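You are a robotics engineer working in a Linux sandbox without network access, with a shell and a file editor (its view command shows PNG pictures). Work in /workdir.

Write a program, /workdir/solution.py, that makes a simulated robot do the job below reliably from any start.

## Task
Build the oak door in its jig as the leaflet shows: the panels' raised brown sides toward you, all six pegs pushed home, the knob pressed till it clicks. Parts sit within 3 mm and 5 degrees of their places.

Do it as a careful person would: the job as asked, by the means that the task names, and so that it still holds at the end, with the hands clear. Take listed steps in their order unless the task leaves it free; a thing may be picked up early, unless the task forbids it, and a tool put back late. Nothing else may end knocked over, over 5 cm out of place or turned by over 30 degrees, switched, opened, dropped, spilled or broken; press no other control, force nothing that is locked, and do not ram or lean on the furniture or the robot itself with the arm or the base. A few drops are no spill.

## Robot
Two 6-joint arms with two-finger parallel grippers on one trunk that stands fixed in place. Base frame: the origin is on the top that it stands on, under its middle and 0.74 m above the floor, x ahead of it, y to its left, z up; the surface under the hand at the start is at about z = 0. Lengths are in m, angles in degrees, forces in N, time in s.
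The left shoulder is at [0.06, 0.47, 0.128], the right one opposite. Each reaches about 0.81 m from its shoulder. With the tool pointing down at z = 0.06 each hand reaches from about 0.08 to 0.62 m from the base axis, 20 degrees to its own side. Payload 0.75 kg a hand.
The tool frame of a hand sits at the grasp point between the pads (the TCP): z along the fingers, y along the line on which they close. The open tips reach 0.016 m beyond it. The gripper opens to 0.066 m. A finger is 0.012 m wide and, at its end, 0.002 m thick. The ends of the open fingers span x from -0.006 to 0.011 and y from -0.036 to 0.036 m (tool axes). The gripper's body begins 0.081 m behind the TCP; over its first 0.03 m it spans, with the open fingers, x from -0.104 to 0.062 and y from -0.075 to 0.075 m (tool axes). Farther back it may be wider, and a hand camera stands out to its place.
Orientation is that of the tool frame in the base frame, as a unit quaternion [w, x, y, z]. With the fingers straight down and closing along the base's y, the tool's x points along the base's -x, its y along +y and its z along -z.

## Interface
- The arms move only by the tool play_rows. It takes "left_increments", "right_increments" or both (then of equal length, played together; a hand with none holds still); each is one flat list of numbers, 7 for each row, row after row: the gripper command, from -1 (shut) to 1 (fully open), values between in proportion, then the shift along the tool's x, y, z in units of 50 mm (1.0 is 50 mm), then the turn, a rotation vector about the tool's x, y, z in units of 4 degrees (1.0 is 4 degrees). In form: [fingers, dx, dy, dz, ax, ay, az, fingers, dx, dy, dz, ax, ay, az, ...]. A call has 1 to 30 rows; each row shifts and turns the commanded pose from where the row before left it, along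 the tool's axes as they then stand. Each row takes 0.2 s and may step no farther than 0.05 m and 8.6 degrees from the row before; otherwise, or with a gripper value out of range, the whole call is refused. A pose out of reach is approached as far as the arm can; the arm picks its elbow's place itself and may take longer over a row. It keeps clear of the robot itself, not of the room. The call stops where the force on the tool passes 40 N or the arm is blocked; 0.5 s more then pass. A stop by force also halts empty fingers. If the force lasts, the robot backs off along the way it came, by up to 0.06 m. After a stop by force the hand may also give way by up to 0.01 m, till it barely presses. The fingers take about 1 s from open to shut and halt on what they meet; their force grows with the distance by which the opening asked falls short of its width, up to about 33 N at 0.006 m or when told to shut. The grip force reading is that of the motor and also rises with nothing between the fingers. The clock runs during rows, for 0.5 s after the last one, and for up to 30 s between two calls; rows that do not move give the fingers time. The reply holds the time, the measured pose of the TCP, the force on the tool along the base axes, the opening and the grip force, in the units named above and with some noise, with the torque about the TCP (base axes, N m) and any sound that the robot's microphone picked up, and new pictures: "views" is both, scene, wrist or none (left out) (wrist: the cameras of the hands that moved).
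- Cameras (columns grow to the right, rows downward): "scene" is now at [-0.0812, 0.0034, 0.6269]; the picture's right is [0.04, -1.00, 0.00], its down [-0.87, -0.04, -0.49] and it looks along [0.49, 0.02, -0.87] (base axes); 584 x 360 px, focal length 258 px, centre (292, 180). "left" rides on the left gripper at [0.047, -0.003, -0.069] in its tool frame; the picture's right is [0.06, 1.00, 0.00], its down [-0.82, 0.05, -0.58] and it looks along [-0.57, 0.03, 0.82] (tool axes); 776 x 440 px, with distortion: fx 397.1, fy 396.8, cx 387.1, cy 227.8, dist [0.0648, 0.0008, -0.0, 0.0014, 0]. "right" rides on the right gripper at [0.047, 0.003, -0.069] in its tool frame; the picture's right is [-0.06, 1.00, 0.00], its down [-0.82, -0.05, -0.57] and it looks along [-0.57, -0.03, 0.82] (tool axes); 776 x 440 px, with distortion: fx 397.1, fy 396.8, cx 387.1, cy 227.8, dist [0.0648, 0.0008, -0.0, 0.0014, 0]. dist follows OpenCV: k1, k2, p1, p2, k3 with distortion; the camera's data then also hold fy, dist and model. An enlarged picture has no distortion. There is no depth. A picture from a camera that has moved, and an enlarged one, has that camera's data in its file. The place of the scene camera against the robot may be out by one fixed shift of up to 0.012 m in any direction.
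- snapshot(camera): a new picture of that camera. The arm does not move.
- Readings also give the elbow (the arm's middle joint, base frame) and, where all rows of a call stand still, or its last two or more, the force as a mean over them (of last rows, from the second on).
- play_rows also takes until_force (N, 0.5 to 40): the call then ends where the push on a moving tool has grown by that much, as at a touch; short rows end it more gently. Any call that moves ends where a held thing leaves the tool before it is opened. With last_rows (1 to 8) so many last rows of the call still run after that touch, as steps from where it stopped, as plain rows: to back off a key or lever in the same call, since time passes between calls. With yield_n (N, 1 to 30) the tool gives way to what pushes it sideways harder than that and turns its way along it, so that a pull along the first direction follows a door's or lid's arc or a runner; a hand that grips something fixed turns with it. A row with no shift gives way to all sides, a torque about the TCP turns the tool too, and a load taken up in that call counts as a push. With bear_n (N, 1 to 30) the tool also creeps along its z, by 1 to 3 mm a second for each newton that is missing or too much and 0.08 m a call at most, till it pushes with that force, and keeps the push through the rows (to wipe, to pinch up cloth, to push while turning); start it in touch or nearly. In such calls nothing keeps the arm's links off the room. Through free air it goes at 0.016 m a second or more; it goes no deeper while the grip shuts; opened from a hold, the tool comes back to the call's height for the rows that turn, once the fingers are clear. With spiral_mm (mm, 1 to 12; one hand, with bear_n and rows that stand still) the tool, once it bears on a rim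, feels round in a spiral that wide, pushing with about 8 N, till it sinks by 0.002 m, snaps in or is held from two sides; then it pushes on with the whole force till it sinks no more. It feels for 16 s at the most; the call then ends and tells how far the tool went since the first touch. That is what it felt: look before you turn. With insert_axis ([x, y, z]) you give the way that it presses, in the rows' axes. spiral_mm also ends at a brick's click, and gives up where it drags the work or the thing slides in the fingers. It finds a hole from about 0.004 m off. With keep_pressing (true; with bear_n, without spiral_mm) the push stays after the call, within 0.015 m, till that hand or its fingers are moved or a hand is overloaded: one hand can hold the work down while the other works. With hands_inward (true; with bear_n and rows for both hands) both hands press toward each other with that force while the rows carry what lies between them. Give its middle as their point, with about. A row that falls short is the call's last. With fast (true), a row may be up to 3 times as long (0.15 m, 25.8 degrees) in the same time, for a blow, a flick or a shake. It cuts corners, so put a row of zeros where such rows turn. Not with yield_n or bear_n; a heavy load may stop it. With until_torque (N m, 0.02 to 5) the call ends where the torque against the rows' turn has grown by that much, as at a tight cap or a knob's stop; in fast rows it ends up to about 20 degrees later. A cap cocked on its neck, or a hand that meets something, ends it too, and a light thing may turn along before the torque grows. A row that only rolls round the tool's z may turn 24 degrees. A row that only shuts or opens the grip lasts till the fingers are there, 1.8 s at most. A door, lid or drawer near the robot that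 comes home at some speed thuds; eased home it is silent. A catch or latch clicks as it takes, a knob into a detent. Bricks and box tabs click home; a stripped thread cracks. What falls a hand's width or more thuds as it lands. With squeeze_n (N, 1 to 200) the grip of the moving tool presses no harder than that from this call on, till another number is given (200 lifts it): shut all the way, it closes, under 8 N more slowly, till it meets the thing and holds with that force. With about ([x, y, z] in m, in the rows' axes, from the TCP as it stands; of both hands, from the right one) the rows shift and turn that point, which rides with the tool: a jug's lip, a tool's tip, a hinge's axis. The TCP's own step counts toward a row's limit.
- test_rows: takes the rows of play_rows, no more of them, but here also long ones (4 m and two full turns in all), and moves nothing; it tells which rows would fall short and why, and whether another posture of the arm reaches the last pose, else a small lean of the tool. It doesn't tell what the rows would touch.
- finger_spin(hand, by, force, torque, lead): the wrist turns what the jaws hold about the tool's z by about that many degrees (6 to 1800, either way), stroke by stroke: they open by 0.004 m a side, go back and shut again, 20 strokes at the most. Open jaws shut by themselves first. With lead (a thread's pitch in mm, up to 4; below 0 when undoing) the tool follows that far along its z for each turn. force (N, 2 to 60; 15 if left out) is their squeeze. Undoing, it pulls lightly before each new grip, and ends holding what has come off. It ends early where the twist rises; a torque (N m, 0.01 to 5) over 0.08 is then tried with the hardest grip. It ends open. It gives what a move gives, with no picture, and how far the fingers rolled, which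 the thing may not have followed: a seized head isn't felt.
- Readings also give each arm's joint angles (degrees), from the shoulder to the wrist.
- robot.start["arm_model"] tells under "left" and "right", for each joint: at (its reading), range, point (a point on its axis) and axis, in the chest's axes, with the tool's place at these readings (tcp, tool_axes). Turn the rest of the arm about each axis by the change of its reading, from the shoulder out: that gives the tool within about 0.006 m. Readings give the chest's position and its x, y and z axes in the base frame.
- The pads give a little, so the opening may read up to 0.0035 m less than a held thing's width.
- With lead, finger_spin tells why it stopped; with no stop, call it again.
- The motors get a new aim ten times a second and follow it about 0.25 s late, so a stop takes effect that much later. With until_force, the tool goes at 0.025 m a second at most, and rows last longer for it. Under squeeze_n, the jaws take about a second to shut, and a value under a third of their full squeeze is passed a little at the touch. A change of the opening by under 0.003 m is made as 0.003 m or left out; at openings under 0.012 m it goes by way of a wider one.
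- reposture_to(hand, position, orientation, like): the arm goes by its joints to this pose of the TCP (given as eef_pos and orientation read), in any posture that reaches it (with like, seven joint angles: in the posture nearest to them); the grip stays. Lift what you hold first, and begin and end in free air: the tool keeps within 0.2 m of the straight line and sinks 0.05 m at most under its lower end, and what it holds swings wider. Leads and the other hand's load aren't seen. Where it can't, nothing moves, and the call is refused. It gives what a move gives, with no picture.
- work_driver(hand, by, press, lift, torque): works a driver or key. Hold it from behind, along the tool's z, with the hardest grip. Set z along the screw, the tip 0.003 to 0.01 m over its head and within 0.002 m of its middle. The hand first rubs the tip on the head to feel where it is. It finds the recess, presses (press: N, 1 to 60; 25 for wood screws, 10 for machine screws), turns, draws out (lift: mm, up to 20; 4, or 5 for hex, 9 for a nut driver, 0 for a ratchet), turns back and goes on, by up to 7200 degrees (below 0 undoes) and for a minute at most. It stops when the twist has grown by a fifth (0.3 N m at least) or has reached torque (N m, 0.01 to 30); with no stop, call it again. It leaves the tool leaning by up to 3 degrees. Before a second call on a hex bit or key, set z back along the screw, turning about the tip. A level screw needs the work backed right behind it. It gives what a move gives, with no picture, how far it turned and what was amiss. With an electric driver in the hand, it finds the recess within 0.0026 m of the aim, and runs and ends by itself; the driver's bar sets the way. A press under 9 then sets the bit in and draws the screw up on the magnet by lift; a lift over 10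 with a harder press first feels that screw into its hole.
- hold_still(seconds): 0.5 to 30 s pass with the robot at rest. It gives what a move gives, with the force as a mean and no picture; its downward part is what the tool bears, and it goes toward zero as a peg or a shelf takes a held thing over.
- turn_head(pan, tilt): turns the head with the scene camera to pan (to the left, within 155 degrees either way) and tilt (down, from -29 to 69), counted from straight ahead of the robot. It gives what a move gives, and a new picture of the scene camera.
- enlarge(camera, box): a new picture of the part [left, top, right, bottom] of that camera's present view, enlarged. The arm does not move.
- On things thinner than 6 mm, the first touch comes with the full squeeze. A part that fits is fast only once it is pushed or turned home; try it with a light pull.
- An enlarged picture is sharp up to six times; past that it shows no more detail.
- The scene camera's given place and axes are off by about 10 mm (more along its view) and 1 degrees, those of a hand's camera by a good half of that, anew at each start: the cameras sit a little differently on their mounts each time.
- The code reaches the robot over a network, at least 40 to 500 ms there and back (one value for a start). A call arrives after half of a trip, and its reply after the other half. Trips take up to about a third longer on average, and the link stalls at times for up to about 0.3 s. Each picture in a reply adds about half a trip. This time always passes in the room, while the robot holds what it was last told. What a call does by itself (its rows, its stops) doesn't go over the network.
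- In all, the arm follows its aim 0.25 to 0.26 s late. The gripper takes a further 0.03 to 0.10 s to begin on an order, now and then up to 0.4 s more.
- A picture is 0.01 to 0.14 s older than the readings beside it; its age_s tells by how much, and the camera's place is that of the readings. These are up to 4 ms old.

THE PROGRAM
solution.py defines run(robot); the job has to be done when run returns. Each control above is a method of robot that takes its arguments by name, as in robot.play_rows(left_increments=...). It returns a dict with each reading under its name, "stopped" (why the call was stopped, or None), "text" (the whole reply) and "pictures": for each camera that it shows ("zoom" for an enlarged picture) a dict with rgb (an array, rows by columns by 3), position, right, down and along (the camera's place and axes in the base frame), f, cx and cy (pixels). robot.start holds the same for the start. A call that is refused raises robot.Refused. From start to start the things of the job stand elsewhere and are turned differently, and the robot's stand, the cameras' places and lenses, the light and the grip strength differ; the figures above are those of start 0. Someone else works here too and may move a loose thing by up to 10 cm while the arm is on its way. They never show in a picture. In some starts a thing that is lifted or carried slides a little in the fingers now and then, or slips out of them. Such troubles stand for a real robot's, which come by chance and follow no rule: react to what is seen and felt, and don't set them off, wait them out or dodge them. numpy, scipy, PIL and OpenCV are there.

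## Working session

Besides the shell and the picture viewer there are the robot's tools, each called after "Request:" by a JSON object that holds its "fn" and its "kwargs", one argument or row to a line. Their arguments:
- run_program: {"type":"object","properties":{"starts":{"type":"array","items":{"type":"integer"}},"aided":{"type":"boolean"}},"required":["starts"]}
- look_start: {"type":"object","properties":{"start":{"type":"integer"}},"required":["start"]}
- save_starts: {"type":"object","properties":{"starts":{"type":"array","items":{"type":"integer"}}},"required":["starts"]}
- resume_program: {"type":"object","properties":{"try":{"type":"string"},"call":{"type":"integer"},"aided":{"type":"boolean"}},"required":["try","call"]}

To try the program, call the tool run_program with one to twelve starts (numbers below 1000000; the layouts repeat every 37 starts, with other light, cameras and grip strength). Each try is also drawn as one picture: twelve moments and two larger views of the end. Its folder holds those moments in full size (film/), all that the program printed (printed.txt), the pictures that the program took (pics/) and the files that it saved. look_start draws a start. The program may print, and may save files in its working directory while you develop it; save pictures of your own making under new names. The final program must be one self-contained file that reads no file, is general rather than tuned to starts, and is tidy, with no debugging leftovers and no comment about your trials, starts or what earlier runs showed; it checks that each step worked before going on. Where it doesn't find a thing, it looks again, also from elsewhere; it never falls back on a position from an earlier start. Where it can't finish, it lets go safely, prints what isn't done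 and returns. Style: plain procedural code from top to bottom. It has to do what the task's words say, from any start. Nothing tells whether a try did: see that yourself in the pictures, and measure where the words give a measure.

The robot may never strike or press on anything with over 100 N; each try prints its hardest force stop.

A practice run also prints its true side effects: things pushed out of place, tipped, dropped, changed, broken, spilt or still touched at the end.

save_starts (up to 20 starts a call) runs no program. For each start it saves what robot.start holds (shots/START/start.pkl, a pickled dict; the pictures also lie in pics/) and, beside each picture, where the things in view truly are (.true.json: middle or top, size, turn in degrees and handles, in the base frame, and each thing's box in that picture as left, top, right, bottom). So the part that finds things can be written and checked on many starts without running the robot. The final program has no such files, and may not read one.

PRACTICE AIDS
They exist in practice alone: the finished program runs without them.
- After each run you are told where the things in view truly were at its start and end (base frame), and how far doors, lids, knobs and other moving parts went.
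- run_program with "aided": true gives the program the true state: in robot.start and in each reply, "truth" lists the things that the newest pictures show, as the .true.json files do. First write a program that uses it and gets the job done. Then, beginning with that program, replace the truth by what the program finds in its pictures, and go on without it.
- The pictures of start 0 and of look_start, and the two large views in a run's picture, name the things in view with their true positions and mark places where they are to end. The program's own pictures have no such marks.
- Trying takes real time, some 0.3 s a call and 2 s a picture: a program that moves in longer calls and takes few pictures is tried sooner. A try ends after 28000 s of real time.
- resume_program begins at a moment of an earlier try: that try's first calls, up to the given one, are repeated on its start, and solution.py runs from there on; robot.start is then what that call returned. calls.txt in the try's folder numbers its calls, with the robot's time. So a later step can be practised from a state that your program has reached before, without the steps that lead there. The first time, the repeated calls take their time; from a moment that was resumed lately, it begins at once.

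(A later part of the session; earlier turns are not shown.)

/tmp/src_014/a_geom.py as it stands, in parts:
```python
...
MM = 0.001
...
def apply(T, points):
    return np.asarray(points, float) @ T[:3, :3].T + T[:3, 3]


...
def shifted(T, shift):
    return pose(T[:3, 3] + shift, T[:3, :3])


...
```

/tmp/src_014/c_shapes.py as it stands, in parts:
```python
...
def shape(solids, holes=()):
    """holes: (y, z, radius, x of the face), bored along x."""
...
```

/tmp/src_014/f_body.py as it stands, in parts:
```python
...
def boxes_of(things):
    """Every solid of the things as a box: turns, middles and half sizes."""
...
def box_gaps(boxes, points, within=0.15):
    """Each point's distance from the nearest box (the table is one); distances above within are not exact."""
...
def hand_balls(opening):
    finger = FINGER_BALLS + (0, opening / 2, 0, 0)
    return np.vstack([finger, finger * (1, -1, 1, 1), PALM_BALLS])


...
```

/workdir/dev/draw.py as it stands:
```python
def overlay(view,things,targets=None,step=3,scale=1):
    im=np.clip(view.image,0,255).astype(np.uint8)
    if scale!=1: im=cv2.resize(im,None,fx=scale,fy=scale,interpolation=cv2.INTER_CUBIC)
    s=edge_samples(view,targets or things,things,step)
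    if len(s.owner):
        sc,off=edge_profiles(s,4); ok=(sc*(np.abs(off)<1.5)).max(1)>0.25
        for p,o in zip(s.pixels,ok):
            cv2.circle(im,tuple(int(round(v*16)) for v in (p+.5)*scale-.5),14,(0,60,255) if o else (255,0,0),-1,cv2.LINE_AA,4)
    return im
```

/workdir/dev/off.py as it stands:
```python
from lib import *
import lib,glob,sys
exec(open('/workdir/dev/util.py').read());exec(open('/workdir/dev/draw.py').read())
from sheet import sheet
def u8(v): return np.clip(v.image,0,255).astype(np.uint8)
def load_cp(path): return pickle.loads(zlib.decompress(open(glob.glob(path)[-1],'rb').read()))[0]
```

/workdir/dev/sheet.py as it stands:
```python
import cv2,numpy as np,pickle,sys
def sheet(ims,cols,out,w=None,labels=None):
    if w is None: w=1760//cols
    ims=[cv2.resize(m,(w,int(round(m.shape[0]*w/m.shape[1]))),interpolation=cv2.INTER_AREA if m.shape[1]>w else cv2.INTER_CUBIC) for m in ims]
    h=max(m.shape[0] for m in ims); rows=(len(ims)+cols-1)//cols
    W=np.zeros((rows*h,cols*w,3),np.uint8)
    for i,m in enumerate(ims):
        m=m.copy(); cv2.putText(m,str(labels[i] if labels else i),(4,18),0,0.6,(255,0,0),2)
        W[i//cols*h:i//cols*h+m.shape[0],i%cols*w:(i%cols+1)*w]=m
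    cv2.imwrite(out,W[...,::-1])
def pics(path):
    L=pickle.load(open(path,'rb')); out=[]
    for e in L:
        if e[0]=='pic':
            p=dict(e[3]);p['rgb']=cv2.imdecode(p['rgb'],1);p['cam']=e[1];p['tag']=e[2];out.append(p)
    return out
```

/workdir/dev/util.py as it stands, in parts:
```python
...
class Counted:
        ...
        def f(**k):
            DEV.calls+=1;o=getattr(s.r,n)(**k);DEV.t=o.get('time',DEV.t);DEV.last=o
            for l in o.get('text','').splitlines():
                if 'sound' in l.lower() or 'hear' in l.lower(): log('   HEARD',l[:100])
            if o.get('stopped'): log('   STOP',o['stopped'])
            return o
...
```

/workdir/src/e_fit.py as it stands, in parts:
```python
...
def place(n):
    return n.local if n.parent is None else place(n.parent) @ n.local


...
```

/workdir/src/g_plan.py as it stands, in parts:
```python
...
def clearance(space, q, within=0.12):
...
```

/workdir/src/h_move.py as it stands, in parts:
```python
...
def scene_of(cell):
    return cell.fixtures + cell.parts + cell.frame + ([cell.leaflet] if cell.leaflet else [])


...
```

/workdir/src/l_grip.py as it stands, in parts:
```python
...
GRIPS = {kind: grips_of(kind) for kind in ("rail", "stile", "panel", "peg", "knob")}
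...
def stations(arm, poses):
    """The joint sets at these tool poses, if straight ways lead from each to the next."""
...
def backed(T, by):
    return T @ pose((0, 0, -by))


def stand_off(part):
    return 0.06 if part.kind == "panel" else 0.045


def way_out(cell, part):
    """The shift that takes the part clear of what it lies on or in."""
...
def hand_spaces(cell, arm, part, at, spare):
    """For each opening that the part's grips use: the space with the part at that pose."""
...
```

View /workdir/v/a.png

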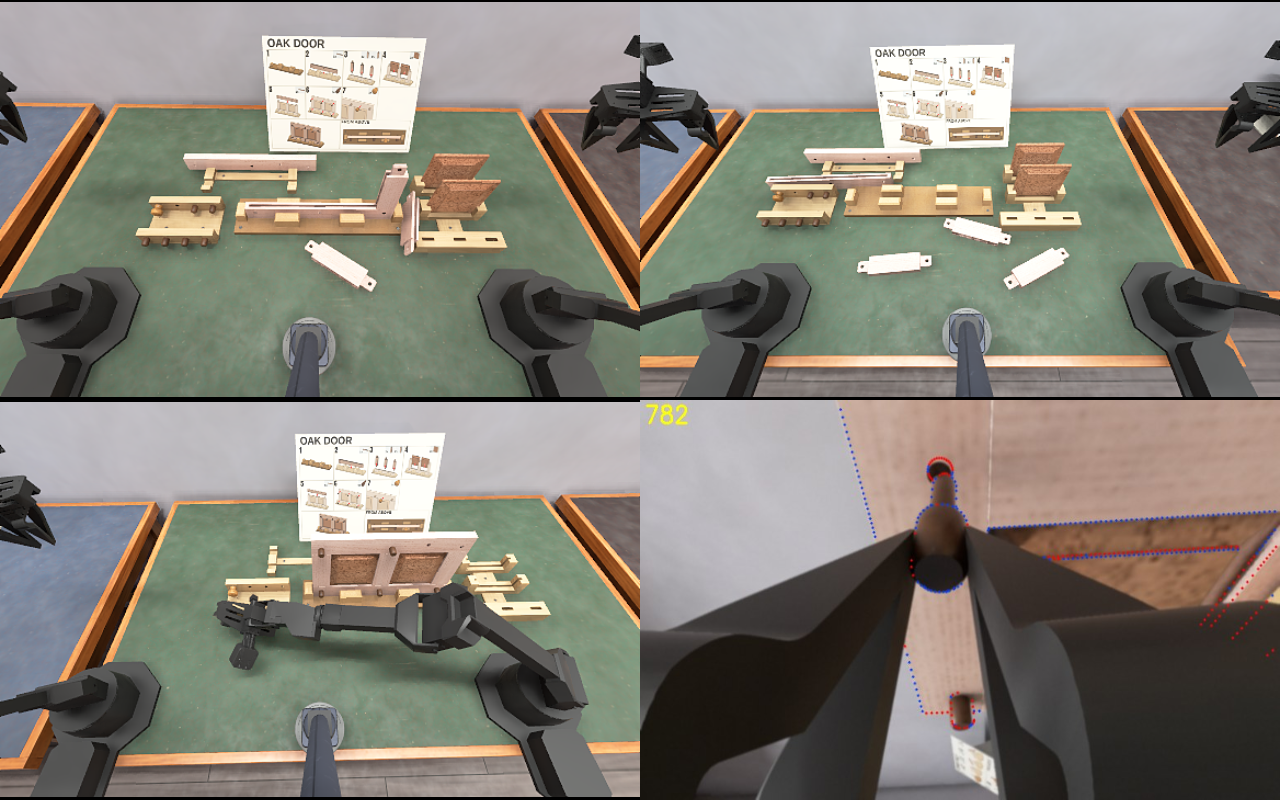

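```bash
cd /workdir; cat lib.py; ./py - <<'E'
from off import *
def why(cell,part):
    print(part.name,np.round(place(part),3)[:3]);sh=way_out(cell,part);print('out',np.round(sh/MM));part.grips=list(GRIPS[part.kind])
    for h,arm in cell.arms.items():
        sp=hand_spaces(cell,arm,part,place(part),1.0);res=[]
        for k,g in enumerate(part.grips):
            T=place(part)@g.pose
            if T[2,2]>0.3: continue
            sets=stations(arm,[backed(T,stand_off(part)),T,shifted(T,sh)])
            if sets is None: continue
            r=[clearance(sp[g.opening],q,0.07)/MM for q in sets]
            B=hand_balls(g.opening);pts=apply(T,B[:,:3])
            worst=min(((box_gaps(boxes_of([t]),pts,0.1)-B[:,3]).min(),t.name) for t in scene_of(cell))
            res.append((round(min(r),1),np.round(r,1).tolist(),g.closing,np.round(g.middle/MM).tolist(),np.round(T[:3,2],2).tolist(),worst[1],round(worst[0]/MM,1)))
        print(h,len(res));[print('  ',x) for x in sorted(res,reverse=True)[:4]]
cell=load_cp('/workdir/runs/023_start0/cp_start*');why(cell,cell.rails[1])
cell=load_cp('/workdir/runs/023_start9/cp_setback*');why(cell,cell.lower)
E
```

```text
import glob
for _f in sorted(glob.glob('/workdir/src/*.py')):
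    exec(compile(open(_f).read(),_f,'exec'))
np.set_printoptions(precision=4,suppress=True,linewidth=170)
def log(*a): pass
def snap(*a): pass
def mm(g): return np.round(g/slack(1,1),1)
rail 2 [[-0.236 -0.002  0.972  0.269]
 [-0.923  0.313 -0.224 -0.225]
 [-0.304 -0.95  -0.075  0.032]]
out [ 0.  0. 45.]
left 28
   (np.float64(-13.4), [-9.2, -13.4, -2.5], 1, [0.0, 0.0, -45.0], [0.02, -0.95, -0.31], 'jig', np.float64(-13.4))
   (np.float64(-18.1), [-6.0, -18.1, -2.4], 1, [0.0, 0.0, -45.0], [0.02, -0.95, -0.31], 'jig', np.float64(-18.1))
   (np.float64(-18.7), [-13.4, -18.7, -2.3], 1, [0.0, 0.0, 0.0], [0.52, -0.81, -0.27], 'jig', np.float64(-18.7))
   (np.float64(-19.5), [-15.4, -19.5, -2.5], 1, [0.0, 0.0, 0.0], [0.52, -0.81, -0.27], 'jig', np.float64(-19.5))
right 259
   (np.float64(-4.0), [15.0, -4.0, 11.7], 0, [0.0, 0.0, -15.0], [0.25, 0.24, -0.94], 'stand', np.float64(-4.0))
   (np.float64(-4.1), [10.6, -4.1, 11.4], 0, [0.0, 0.0, 0.0], [0.69, 0.06, -0.72], 'jig', np.float64(-4.1))
   (np.float64(-4.3), [13.4, -4.3, 11.3], 0, [0.0, 0.0, 0.0], [0.48, 0.16, -0.86], 'jig', np.float64(-4.3))
   (np.float64(-4.3), [13.3, -4.3, 11.1], 0, [0.0, 0.0, 0.0], [0.48, 0.16, -0.86], 'jig', np.float64(-4.3))
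plain stile [[ 0.999  0.043  0.003  0.406]
 [ 0.043 -0.999  0.003  0.387]
 [ 0.003 -0.003 -1.     0.023]]
out [ 0.  0. 27.]
left 85
   (np.float64(-58.0), [-58.0, -58.0, -31.0], 2, [0.0, -60.0, 0.0], [0.74, -0.68, -0.0], 'jig', np.float64(-58.0))
   (np.float64(-58.0), [-58.0, -58.0, -31.0], 2, [0.0, -60.0, 0.0], [0.74, -0.68, -0.0], 'jig', np.float64(-58.0))
   (np.float64(-58.1), [-58.0, -58.1, -31.1], 2, [0.0, -45.0, 0.0], [0.74, -0.68, -0.0], 'jig', np.float64(-58.1))
   (np.float64(-58.1), [-58.1, -58.1, -31.1], 2, [0.0, -45.0, 0.0], [0.74, -0.68, -0.0], 'jig', np.float64(-58.1))
right 0
```

```bash
cd /workdir; python3 - <<'E'
import json
for n in range(37):
    tr=json.load(open(f'/workdir/shots/{n}/pics/000_scene.true.json'))['things']
    for t in tr:
        if 'plain' in t['name'] and abs(t['centre'][2]-0.031)>0.001: print(n,t['centre'],t['yaw'],t['size'])
E
grep -n "stile" runs/023_start9/log.txt | head -20 | cut -c1-150; cat src/k_seek.py | sed -n 95,267p | cut -c1-175
```

```text
7 [0.154, 0.107, 0.023] -83.0 [0.36, 0.019, 0.045]
8 [0.185, 0.291, 0.023] -90.0 [0.36, 0.019, 0.045]
9 [0.409, 0.398, 0.023] 92.0 [0.36, 0.019, 0.045]
12 [0.271, 0.014, 0.023] -91.0 [0.36, 0.019, 0.045]
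20 [0.46, -0.139, 0.027] 94.0 [0.36, 0.019, 0.045]
28 [0.22, 0.092, 0.023] 102.0 [0.36, 0.019, 0.045]
31 [0.331, 0.364, 0.023] -179.0 [0.36, 0.019, 0.045]
34 [0.177, 0.166, 0.023] -115.0 [0.36, 0.019, 0.045]
35 [0.155, 0.032, 0.023] 82.0 [0.36, 0.019, 0.045]
36 [0.14, 0.237, 0.023] 77.0 [0.36, 0.019, 0.045]
2:42/110   fit plain stile 0.16 0.03 990 [-10.8 -0.4 -3.6 0.4 0.2 0.5] sd [0.4 0.8 0.4 0.2 0.8 0.2]
3:42/110   fit plain stile 0.38 0.05 1162 [-34.9 -0.4 3.1 1.1 1.2 1.8] sd [0.1 0.8 0.2 0.2 0.3 0.1]
4:42/110   fit plain stile 0.36 0.08 1170 [-4.2 1.9 -2.9 -2 -1.7 0.5] sd [0.1 0.9 0.3 0.2 0.2 0.1]
5:42/110   fit knob stile 0.91 0.7 444 [-0 0.2 -0.1 0.1 0 0.2] sd [0.1 0.3 0.2 0.1 0.2 0.1]
13:42/110 seek plain stile [446.98 308.74 30.5] [439 308 28] (np.float64(-0.53), 0.06, 852, True)
14:42/110 seek plain stile [424 360 12] [406 387 23] (np.float32(0.96), 0.89, 492, True)
30:75/220 SETBACK no hand can bring the plain stile to its place
31:81/220   fit plain stile 0.96 0.85 139 [0.3 -0 0 -0.1 -0.8 0] sd [0.6 0.7 0.5 0.4 1 0.3]
32:81/220   fit knob stile 0.99 0.97 214 [0 -0.1 0 0 -0.1 -0.1] sd [0.5 0.5 0.5 0.4 0.8 0.4]
38:81/220 SETBACK no hand can bring the plain stile to its place
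39:87/220   fit plain stile 0.96 0.85 139 [0.3 -0 0 -0.1 -0.8 0] sd [0.6 0.7 0.5 0.4 1 0.3]
40:87/220   fit knob stile 0.99 0.99 214 [0 -0.1 0 0 -0.1 -0.1] sd [0.5 0.5 0.5 0.4 0.8 0.4]
46:87/220 SETBACK no hand can bring the plain stile to its place
47:93/220   fit plain stile 0.96 0.83 139 [0.3 -0 0 -0.1 -0.8 0] sd [0.6 0.7 0.5 0.4 1 0.3]
48:93/220   fit knob stile 0.99 0.97 214 [0 -0.1 0 0 -0.1 -0.1] sd [0.5 0.5 0.5 0.4 0.8 0.4]
54:93/220 SETBACK no hand can bring the plain stile to its place
55:99/220   fit plain stile 0.96 0.87 139 [0.3 -0 0 -0.1 -0.8 0] sd [0.6 0.7 0.5 0.4 1 0.3]
56:99/220   fit knob stile 0.99 0.97 214 [0 -0.1 0 0 -0.1 -0.1] sd [0.5 0.5 0.5 0.4 0.8 0.4]
62:99/220 SETBACK no hand can bring the plain stile to its place
63:105/220   fit plain stile 0.96 0.83 139 [0.3 -0 0 -0.1 -0.8 0] sd [0.6 0.7 0.5 0.4 1 0.3]
    def costs(turns, middles):
        at = ((points @ turns.transpose(0, 2, 1) + middles[:, None] - low) / step + 1).astype(int).clip(0, sides + 1)
        return cost[at[..., 0], at[..., 1], at[..., 2]].mean(1)

    turns, middles = lying_turns(part, random, 12000), seeds[random.integers(len(seeds), size=12000)]
    middles[:3000, 2] = -(points @ turns[:3000].transpose(0, 2, 1))[..., 2].min(1) + MM
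    best = costs(turns, middles)
    for kept, rounds, shake in ((2000, 8, 0.05), (700, 20, 0.025), (300, 40, 0.012)):
        order = np.argsort(best)[:kept]
        turns, middles, best = turns[order], middles[order], best[order]
        for _ in range(rounds):
            spin = random.normal(size=(kept, 3)) * shake * np.where(extent == extent.max(), 8, 2)
            scale = random.uniform(0.2, 1.2, (kept, 1))
            tried = turns @ Rotation.from_rotvec(spin * scale).as_matrix(), middles + random.normal(size=(kept, 3)) * shake * size * scale
            now = costs(*tried)
            better = now < best
            turns[better], middles[better], best[better] = tried[0][better], tried[1][better], now[better]
    found = []
    for k in np.argsort(best):
        T = pose(middles[k], turns[k])
        if best[k] < 0.45 and len(found) < count and all(apart(part, T, U) > size / 18 for U, _ in found):
            found.append((T, best[k]))
    return found


def apart(part, A, B):
    """How far the corners of the part's box at one pose are from the nearest ones at the other."""
    corners = np.array(corners_of(*zip(part.shape.low, part.shape.high)))
    if is_round(part):
        return norm_rows(apply(A, corners * EX) - apply(B, corners * EX)).max()
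    return norm_rows(apply(A, corners)[:, None] - apply(B, corners)).min(1).max()


def best_views(part, things, views, count):
    seen = [len(edge_samples(v, [part], things, 14).owner) for v in views]
    return [views[k] for k in np.argsort(seen)[::-1][:count] if seen[k] > 2]


def judge(cell, part, T, views, traces):
    """Fit the part from that pose on. Gives the fit, with the pose and how well edges and colours bear it out."""
    extent = part.shape.high - part.shape.low
    spread = np.array([0, 8, 8]) if is_round(part) else np.where(extent == extent.max(), 10, 3)
    put(part, T)
    chosen = best_views(part, scene_of(cell), views, 4)
    fit(chosen, [part], scene_of(cell), [(part, slack(3, spread))], (14, 8), 4 if is_round(part) else 9)
    result = fit(chosen, [part], scene_of(cell), [(part, slack(2, spread / 2))], (4,), 3 if is_round(part) else 6)
    against, fresh, _ = trace_values(traces, apply(place(part), part.skin * 0.9))
    ranges = [norm(place(view.camera)[:3, 3] - place(part)[:3, 3]) for view in chosen]
    result.pose, result.checked = place(part), len(chosen) >= 2 and (min(ranges) < 0.4 or not is_round(part))
    result.merit = (result.overall * min(1, result.total / (50 if is_round(part) else 150)) - against.mean()
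                    - max(0, 0.6 - (fresh > 0).mean()))
    if is_round(part):
        afloat = box_gaps(boxes_of([t for t in scene_of(cell) if t is not part]), apply(place(part), part.skin), 0.03).min()
        result.merit -= 0.3 * np.clip(afloat / 0.005 - 0.6, 0, 1)
    return result


def seek(cell, part, views, traces, spot):
    """The best fit of the part round that spot of the table, or None."""
    others = [t for t in scene_of(cell) if t is not part]
    poses = likely_poses(part, traces, others, spot - 0.04, spot + (0.04, 0.04, 0.1), 7)
    best = max((judge(cell, part, T, views, traces) for T, _ in poses), key=lambda r: r.merit, default=None)
    if best and part.kind in ("stile", "panel"):
        best = max([best] + [judge(cell, part, best.pose @ S, views, traces) for S in HALF_TURNS], key=lambda r: r.merit)
    return best


def peaks(heap, least, count):
    """The places of the highest heaps in a map of the table, as indices."""
    found = []
    for _ in range(count):
        soft = cv2.GaussianBlur(heap, (0, 0), 2.5)
        i, j = np.unravel_index(soft.argmax(), soft.shape)
        if soft[i, j] > least:
            found.append((i, j))
        heap[max(0, i - 9):i + 10, max(0, j - 9):j + 10] = 0
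    return found


def trace_spots(cell, part, traces):
    """Places near the table where fresh colour gathers, and places that no view shows; the largest first."""
    step = 0.008 if part.mass > 0.03 else 0.005
    grid, sides = grid_points(WORK_LOW, WORK_HIGH * (1, 1, 0.3), step)
    against, fresh, shown = (a.reshape(sides) for a in trace_values(traces, grid))
    floor = grid.reshape(*sides, 3)[:, :, 1]
    boxes = boxes_of([t for t in scene_of(cell) if t is not part])
    vacant = np.array([box_gaps(boxes, row, 0.01) > 0.004 for row in floor])
    within = np.min([norm_rows(floor - arm.build.base[:3, 3]) for arm in cell.arms.values()], 0) < 0.62
    heap = ((against < 0.15) * np.minimum(fresh, 3)).max(2) * within
    hidden = (shown[:, :, 1] == 0) & vacant & within
    return ([floor[at] for at in peaks(heap.astype(np.float32), 0.12 if part.mass > 0.03 else 0.05, 6)],
            [floor[at] for at in peaks(hidden.astype(np.float32), 0.1, 30)])


def find_loose(cell, part, views, near=None, guesses=()):
    """Find the part anywhere, in these views and as many more as it takes. near: where it was last; guesses: likely poses."""
    looked = []
    for _ in range(14):
        traces = [traces_in(v, [t for t in scene_of(cell) if t is not part], part.kind) for v in views]
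        spots, hidden = trace_spots(cell, part, traces)
        if near is not None:
            spots.sort(key=lambda spot: norm((spot - near)[:2]) > 0.2)
            hidden.sort(key=lambda spot: norm((spot - near)[:2]))
        doubtful = []
        for T, spot in [(T, T[:3, 3]) for T in guesses] + [(None, spot) for spot in spots]:
            result = seek(cell, part, views, traces, spot) if T is None else judge(cell, part, T, views, traces)
            log("seek", part.name, spot / MM, result and (result.pose[:3, 3] / MM).round(), result and (round(result.merit, 2), round(result.weakest, 2), result.total, result.
            if result and result.merit > (0.5 if is_round(part) else 0.62) and result.checked:
                put(part, result.pose)
                return True
            doubtful.append((result.merit if result else -1, len(doubtful), spot))
        put(part, NOWHERE)
        doubtful = [d for d in sorted(doubtful, reverse=True) if sum(norm(d[2] - p) < 0.05 for p in looked) < 1 + (d[0] > 0.3)]
        hidden = [spot for spot in hidden if all(norm(spot - p) > 0.05 for p in looked)]
        places = [d[2] for d in doubtful if d[0] > 0.1] + hidden[:1] + [d[2] for d in doubtful]
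        if not places:
            break
        looked.append(places[0])
        views += look_round(cell, places[0] + np.array(corners_of((-0.04, 0, 0.04), (-0.04, 0, 0.04), [0.002])), views, 2)
    return False


def groove_signs(cell, rail, views):
    """For each narrow side of the rail: how many samples of a groove's edges should show, and how many do."""
    trial = thing(rail.name, RAILS[-1, 1], place(rail))
    things = [t for t in scene_of(cell) if t is not rail] + [trial]
    counts = np.zeros((2, 2))
    for view in views:
        samples = edge_samples(view, [trial], things, 4)
        if not len(samples.owner):
            continue
        own = trial.shape.points[samples.index]
        mirrored = project(view, apply(place(trial), own * (-1, 1, 1)))[0]
        wide = np.abs(((mirrored - samples.pixels) * samples.across).sum(1)) > 4.5
        lips = (np.abs(np.abs(own[:, 0]) - 3.8 * MM) < 1e-5) & (np.abs(own[:, 1]) > 22 * MM) & (np.abs(own[:, 2]) < 58 * MM) & wide
        samples.faint[:] = True
        score, offset = edge_profiles(samples, 4)
        support = (score * (np.abs(offset) < 1.6)).max(1) > 0.15
        for i, side in enumerate((-1, 1)):
            k = lips & (own[:, 1] * side > 0)
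            counts[i] += k.sum(), support[k].sum()
    return counts


def read_grooves(cell, rails, views):
    """Give each rail its grooves, looking at the narrow sides that the views leave in doubt."""
    tried = []
    for _ in range(9):
        odds = []
        for rail in rails:
            count, shown = groove_signs(cell, rail, views).T
            odds.append(np.minimum(count, 60) / 60 * np.clip((shown / np.maximum(count, 1) - 0.55) / 0.25, -1, 1))
        doubles = 1 - sum(len(rail.grooves) == 2 for rail in cell.rails if all(rail is not r for r in rails))
        cases = sorted(((sum(o[i] * (1 if side in grooves else -1) for o, grooves in zip(odds, case) for i, side in enumerate((-1, 1))), case)
                        for case in itertools.product(((-1,), (1,), (-1, 1)), repeat=len(rails))
                        if sum(len(grooves) == 2 for grooves in case) == doubles), reverse=True)
        for rail, grooves in zip(rails, cases[0][1]):
            rail.grooves, rail.shape = grooves, RAILS[grooves]
        log("grooves", np.array(odds).ravel(), cases[0])
        if len(cases) == 1 or cases[0][0] - cases[1][0] > 1.2:
            return True
        doubts = [(tried.count((k, side)) + abs(o[i]), k, side) for k, o in enumerate(odds) for i, side in enumerate((-1, 1))
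                  if any((side in cases[0][1][k]) != (side in case[k]) for merit, case in cases if merit > cases[0][0] - 1.2)
                  and place(rails[k])[2, 1] * side > -0.5 and tried.count((k, side)) < 2]
        if not doubts:
            break
        _, k, side = min(doubts)
        tried.append((k, side))
        T = place(rails[k])
        for view in look_round(cell, apply(T, corners_of((-0.004, 0.004), [0.024 * side], np.linspace(-0.05, 0.05, 5))), views, 1, T[:3, 1] * side):
            fit([view], [rails[k]], scene_of(cell), [(view.camera, slack(1, 0.2))], (14, 4))
            views.append(view)
    return False
```

```bash
cd /workdir; ./py - <<'E'
import cv2,numpy as np,json
ims=[]
for n in (7,8,9,12,20,28,31,34,35,36):
    j=json.load(open(f'/workdir/shots/{n}/pics/000_scene.true.json'))['things'];t=[t for t in j if 'plain' in t['name']][0]
    im=cv2.imread(f'/workdir/shots/{n}/pics/000_scene.png');b=[t[k] for k in t if 'box' in k][0];c=((b[0]+b[2])/2,(b[1]+b[3])/2)
    p=cv2.resize(cv2.getRectSubPix(im,(180,110),c),None,fx=2.2,fy=2.2,interpolation=cv2.INTER_CUBIC);cv2.putText(p,str(n),(5,25),0,0.9,(0,255,255),2);ims.append(p)
import glob
fs=sorted(glob.glob('/workdir/runs/023_start9/pics/*zoom.png'));print([f[-12:-9] for f in fs][:40])
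for k in (2,8): ims.append(cv2.resize(cv2.imread(fs[k]),ims[0].shape[1::-1]))
cv2.imwrite('/workdir/v/a.png',np.vstack([np.hstack(ims[i:i+4]) for i in (0,4,8)]))
E
```

```text
['007', '008', '009', '010', '011', '012', '013', '016', '021', '024', '026', '029', '031', '036', '040', '046', '049', '051', '054', '059', '060', '065', '066', '072', '075', '077', '082', '083', '087', '088', '093', '097', '098', '099', '100', '101', '102', '103', '105', '106']
```

View /workdir/v/a.png

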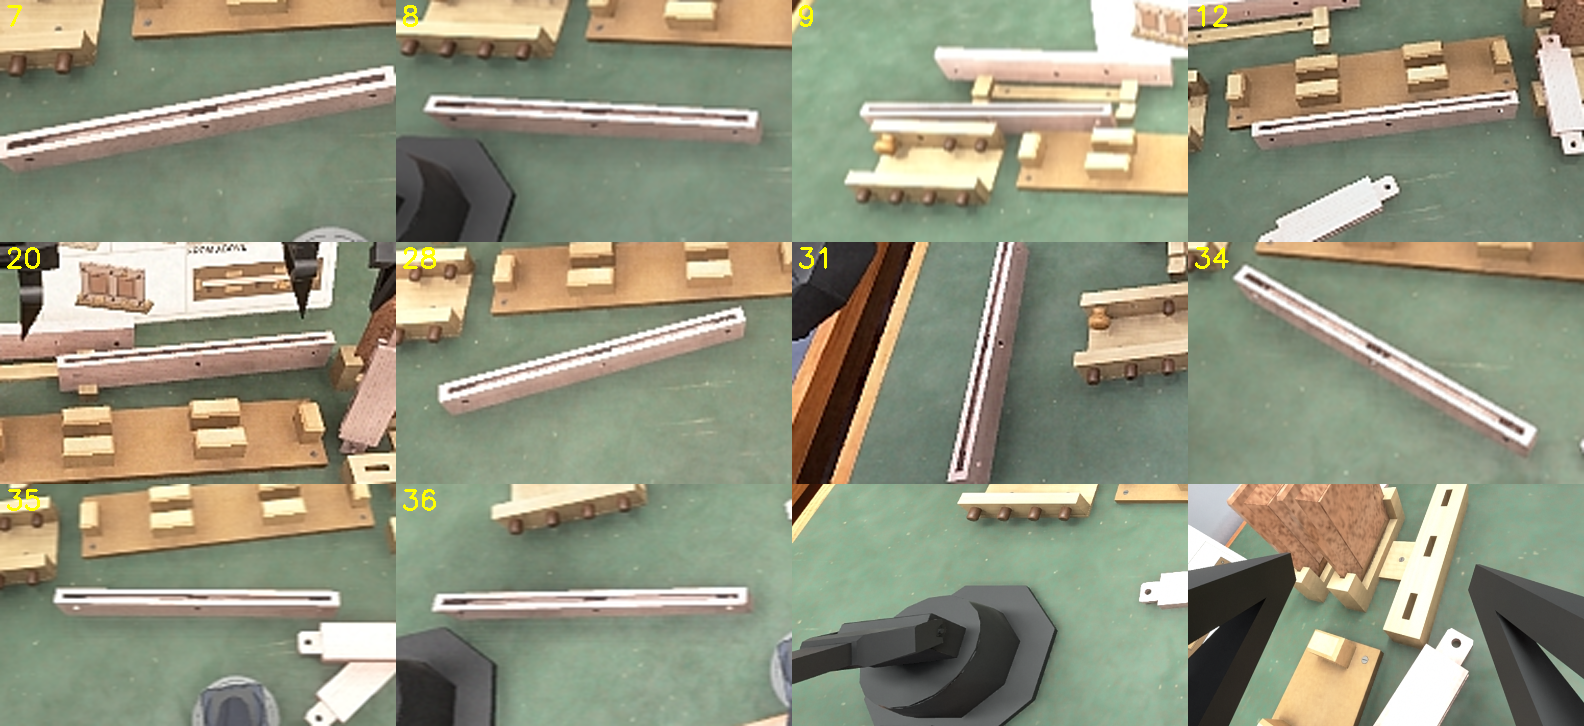

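```bash
cd /workdir; grep -E "PLAN|SETB|no way|seek|seated (knob s|pan|rail).*False" runs/023_start23/log.txt | sed -E 's/np.float[0-9]+//; s/ tool z/ z/' | cut -c1-125 | awk 'NR<=75'
```

```text
44/111 seek rail 1 [480 -320 12] [479 -295 28] ((0.82), 0.59, 218, True)
44/111 seek rail 2 [136 -624 12] [134 -651 10] ((0.89), 0.71, 295, True)
44/111 seek rail 3 [272 648 12] [239 592 87] ((0.06), 0.06, 152, True)
44/111 seek rail 3 [456 -216 12] [477 -274 22] ((-0.05), 0.36, 144, True)
44/111 seek rail 3 [504 648 12] [431 589 83] ((0.04), 0.09, 115, False)
44/111 seek rail 3 [392 648 12] [285 617 53] ((0.06), 0.13, 89, True)
44/111 seek rail 3 [-8 616 12] [-13 590 62] ((0.05), 0.06, 63, False)
44/111 seek rail 3 [608 616 12] None None
48/140 seek rail 3 [456 -216 12] [477 -274 22] ((-0.05), 0.36, 144, True)
48/140 seek rail 3 [504 648 12] [479 569 95] ((0.05), 0.11, 87, False)
48/140 seek rail 3 [384 664 12] None None
48/140 seek rail 3 [608 616 12] None None
48/140 seek rail 3 [528 -344 12] [489 -291 9] ((0.18), 0.2, 138, True)
48/140 seek rail 3 [600 712 12] None None
55/170 seek rail 3 [456 -216 12] [484 -260 27] ((0.01), 0.12, 261, True)
55/170 seek rail 3 [520 -344 12] [493 -288 10] ((0.75), 0.77, 149, True)
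70/222 PLAN rail 1 right table False 2.47 grip 1 [0 0 0] z [-0 0 -1]
82/244 SETBACK the right arm was stopped: stopped in row 8 (right hand): the held thing left the tool; the commanded pose is 
91/252 seek rail 1 [478.93 -294.69 28.36] [478 -295 28] ((0.56), 0.65, 125, True)
91/252 seek rail 1 [488 -328 12] [411 -289 90] ((0.38), 0.36, 126, True)
91/252 seek rail 1 [272 648 12] [244 591 80] ((0.09), 0.08, 150, True)
91/252 seek rail 1 [504 648 12] [502 584 90] ((0.05), 0.1, 83, False)
91/252 seek rail 1 [392 648 12] [284 625 52] ((0.07), 0.08, 129, True)
91/252 seek rail 1 [-8 624 12] [-1 593 55] ((0.04), 0.06, 113, False)
91/252 seek rail 1 [168 648 12] [254 606 63] ((0.08), 0.06, 145, True)
95/266 seek rail 1 [478.93 -294.69 28.36] [478 -295 29] ((0.79), 0.72, 467, True)
95/266 seek rail 2 [134.26 -650.91 10.07] [134 -651 10] ((-0.46), 1.0, 10, False)
95/266 seek rail 2 [272 648 12] [252 611 69] ((0.08), 0.08, 119, True)
95/266 seek rail 2 [520 -328 12] [493 -289 10] ((0.76), 0.78, 195, True)
95/266 seek rail 3 [493.22 -288.34 9.52] [493 -289 9] ((-0.07), 0.76, 88, True)
95/266 seek rail 3 [272 648 12] [252 611 69] ((0.08), 0.08, 119, True)
95/266 seek rail 3 [504 648 12] [400 594 88] ((0.05), 0.1, 75, False)
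95/266 seek rail 3 [392 648 12] [278 619 55] ((0.07), 0.1, 124, True)
95/266 seek rail 3 [-8 624 12] [-11 600 52] ((0.04), 0.08, 87, False)
95/266 seek rail 3 [168 648 12] [252 620 66] ((0.05), 0.05, 120, True)
95/266 seek rail 3 [608 616 12] [592 670 11] ((0.04), 0.16, 85, False)
99/285 seek rail 3 [493.22 -288.34 9.52] [493 -289 9] ((0.31), 0.79, 180, True)
99/285 seek rail 3 [272 648 12] [252 611 69] ((0.08), 0.08, 119, True)
99/285 seek rail 3 [504 648 12] [453 630 47] ((0.05), 0.15, 102, False)
99/285 seek rail 3 [392 648 12] [278 619 55] ((0.07), 0.1, 124, True)
99/285 seek rail 3 [-8 624 12] [-11 600 52] ((0.04), 0.08, 87, False)
99/285 seek rail 3 [168 648 12] [252 620 66] ((0.05), 0.05, 120, True)
99/285 seek rail 3 [608 616 12] [567 643 44] ((0.05), 0.09, 115, False)
103/299 seek rail 3 [493.22 -288.34 9.52] [493 -289 9] ((0.36), 0.87, 156, True)
103/299 seek rail 3 [272 648 12] [252 611 69] ((0.08), 0.08, 119, True)
103/299 seek rail 3 [504 648 12] [453 630 47] ((0.05), 0.15, 102, False)
103/299 seek rail 3 [392 648 12] [278 619 55] ((0.07), 0.1, 124, True)
103/299 seek rail 3 [-8 624 12] [-11 600 52] ((0.04), 0.08, 87, False)
103/299 seek rail 3 [168 648 12] [252 620 66] ((0.05), 0.05, 120, True)
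103/299 seek rail 3 [608 616 12] [567 643 44] ((0.05), 0.09, 115, False)
107/311 seek rail 3 [493.22 -288.34 9.52] [493 -289 9] ((0.28), 0.86, 141, True)
107/311 seek rail 3 [272 648 12] [252 611 69] ((0.08), 0.08, 119, True)
107/311 seek rail 3 [504 648 12] [453 630 47] ((0.05), 0.15, 102, False)
107/311 seek rail 3 [392 648 12] [278 619 55] ((0.07), 0.1, 124, True)
107/311 seek rail 3 [-8 624 12] [-11 600 52] ((0.04), 0.08, 87, False)
107/311 seek rail 3 [168 648 12] [252 620 66] ((0.05), 0.05, 120, True)
107/311 seek rail 3 [608 616 12] [567 643 44] ((0.05), 0.09, 115, False)
111/327 seek rail 3 [493.22 -288.34 9.52] [493 -289 9] ((0.37), 0.89, 180, True)
111/327 seek rail 3 [272 648 12] [252 611 69] ((0.08), 0.08, 119, True)
111/327 seek rail 3 [504 648 12] [453 630 47] ((0.05), 0.15, 102, False)
111/327 seek rail 3 [392 648 12] [278 619 55] ((0.07), 0.1, 124, True)
111/327 seek rail 3 [-8 624 12] [-11 600 52] ((0.04), 0.08, 87, False)
111/327 seek rail 3 [168 648 12] [252 620 66] ((0.05), 0.05, 120, True)
111/327 seek rail 3 [608 616 12] [567 643 44] ((0.05), 0.09, 115, False)
116/349 seek rail 3 [493.22 -288.34 9.52] [493 -289 9] ((0.37), 0.89, 180, True)
116/349 seek rail 3 [272 648 12] [235 584 98] ((0.08), 0.06, 164, True)
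116/349 seek rail 3 [504 648 12] [453 630 47] ((0.05), 0.15, 102, False)
116/349 seek rail 3 [392 648 12] [278 619 55] ((0.07), 0.1, 124, True)
116/349 seek rail 3 [-8 624 12] [-12 593 60] ((0.04), 0.08, 82, False)
116/349 seek rail 3 [168 648 12] [240 587 89] ((0.08), 0.06, 160, True)
116/349 seek rail 3 [608 616 12] [567 643 44] ((0.05), 0.09, 115, False)
122/373 seek rail 3 [493.22 -288.34 9.52] [493 -289 9] ((0.29), 0.73, 180, True)
122/373 seek rail 3 [272 648 12] [235 584 98] ((0.08), 0.06, 164, True)
122/373 seek rail 3 [504 648 12] [453 630 47] ((0.05), 0.15, 102, False)
122/373 seek rail 3 [392 648 12] [278 619 55] ((0.07), 0.1, 124, True)
```

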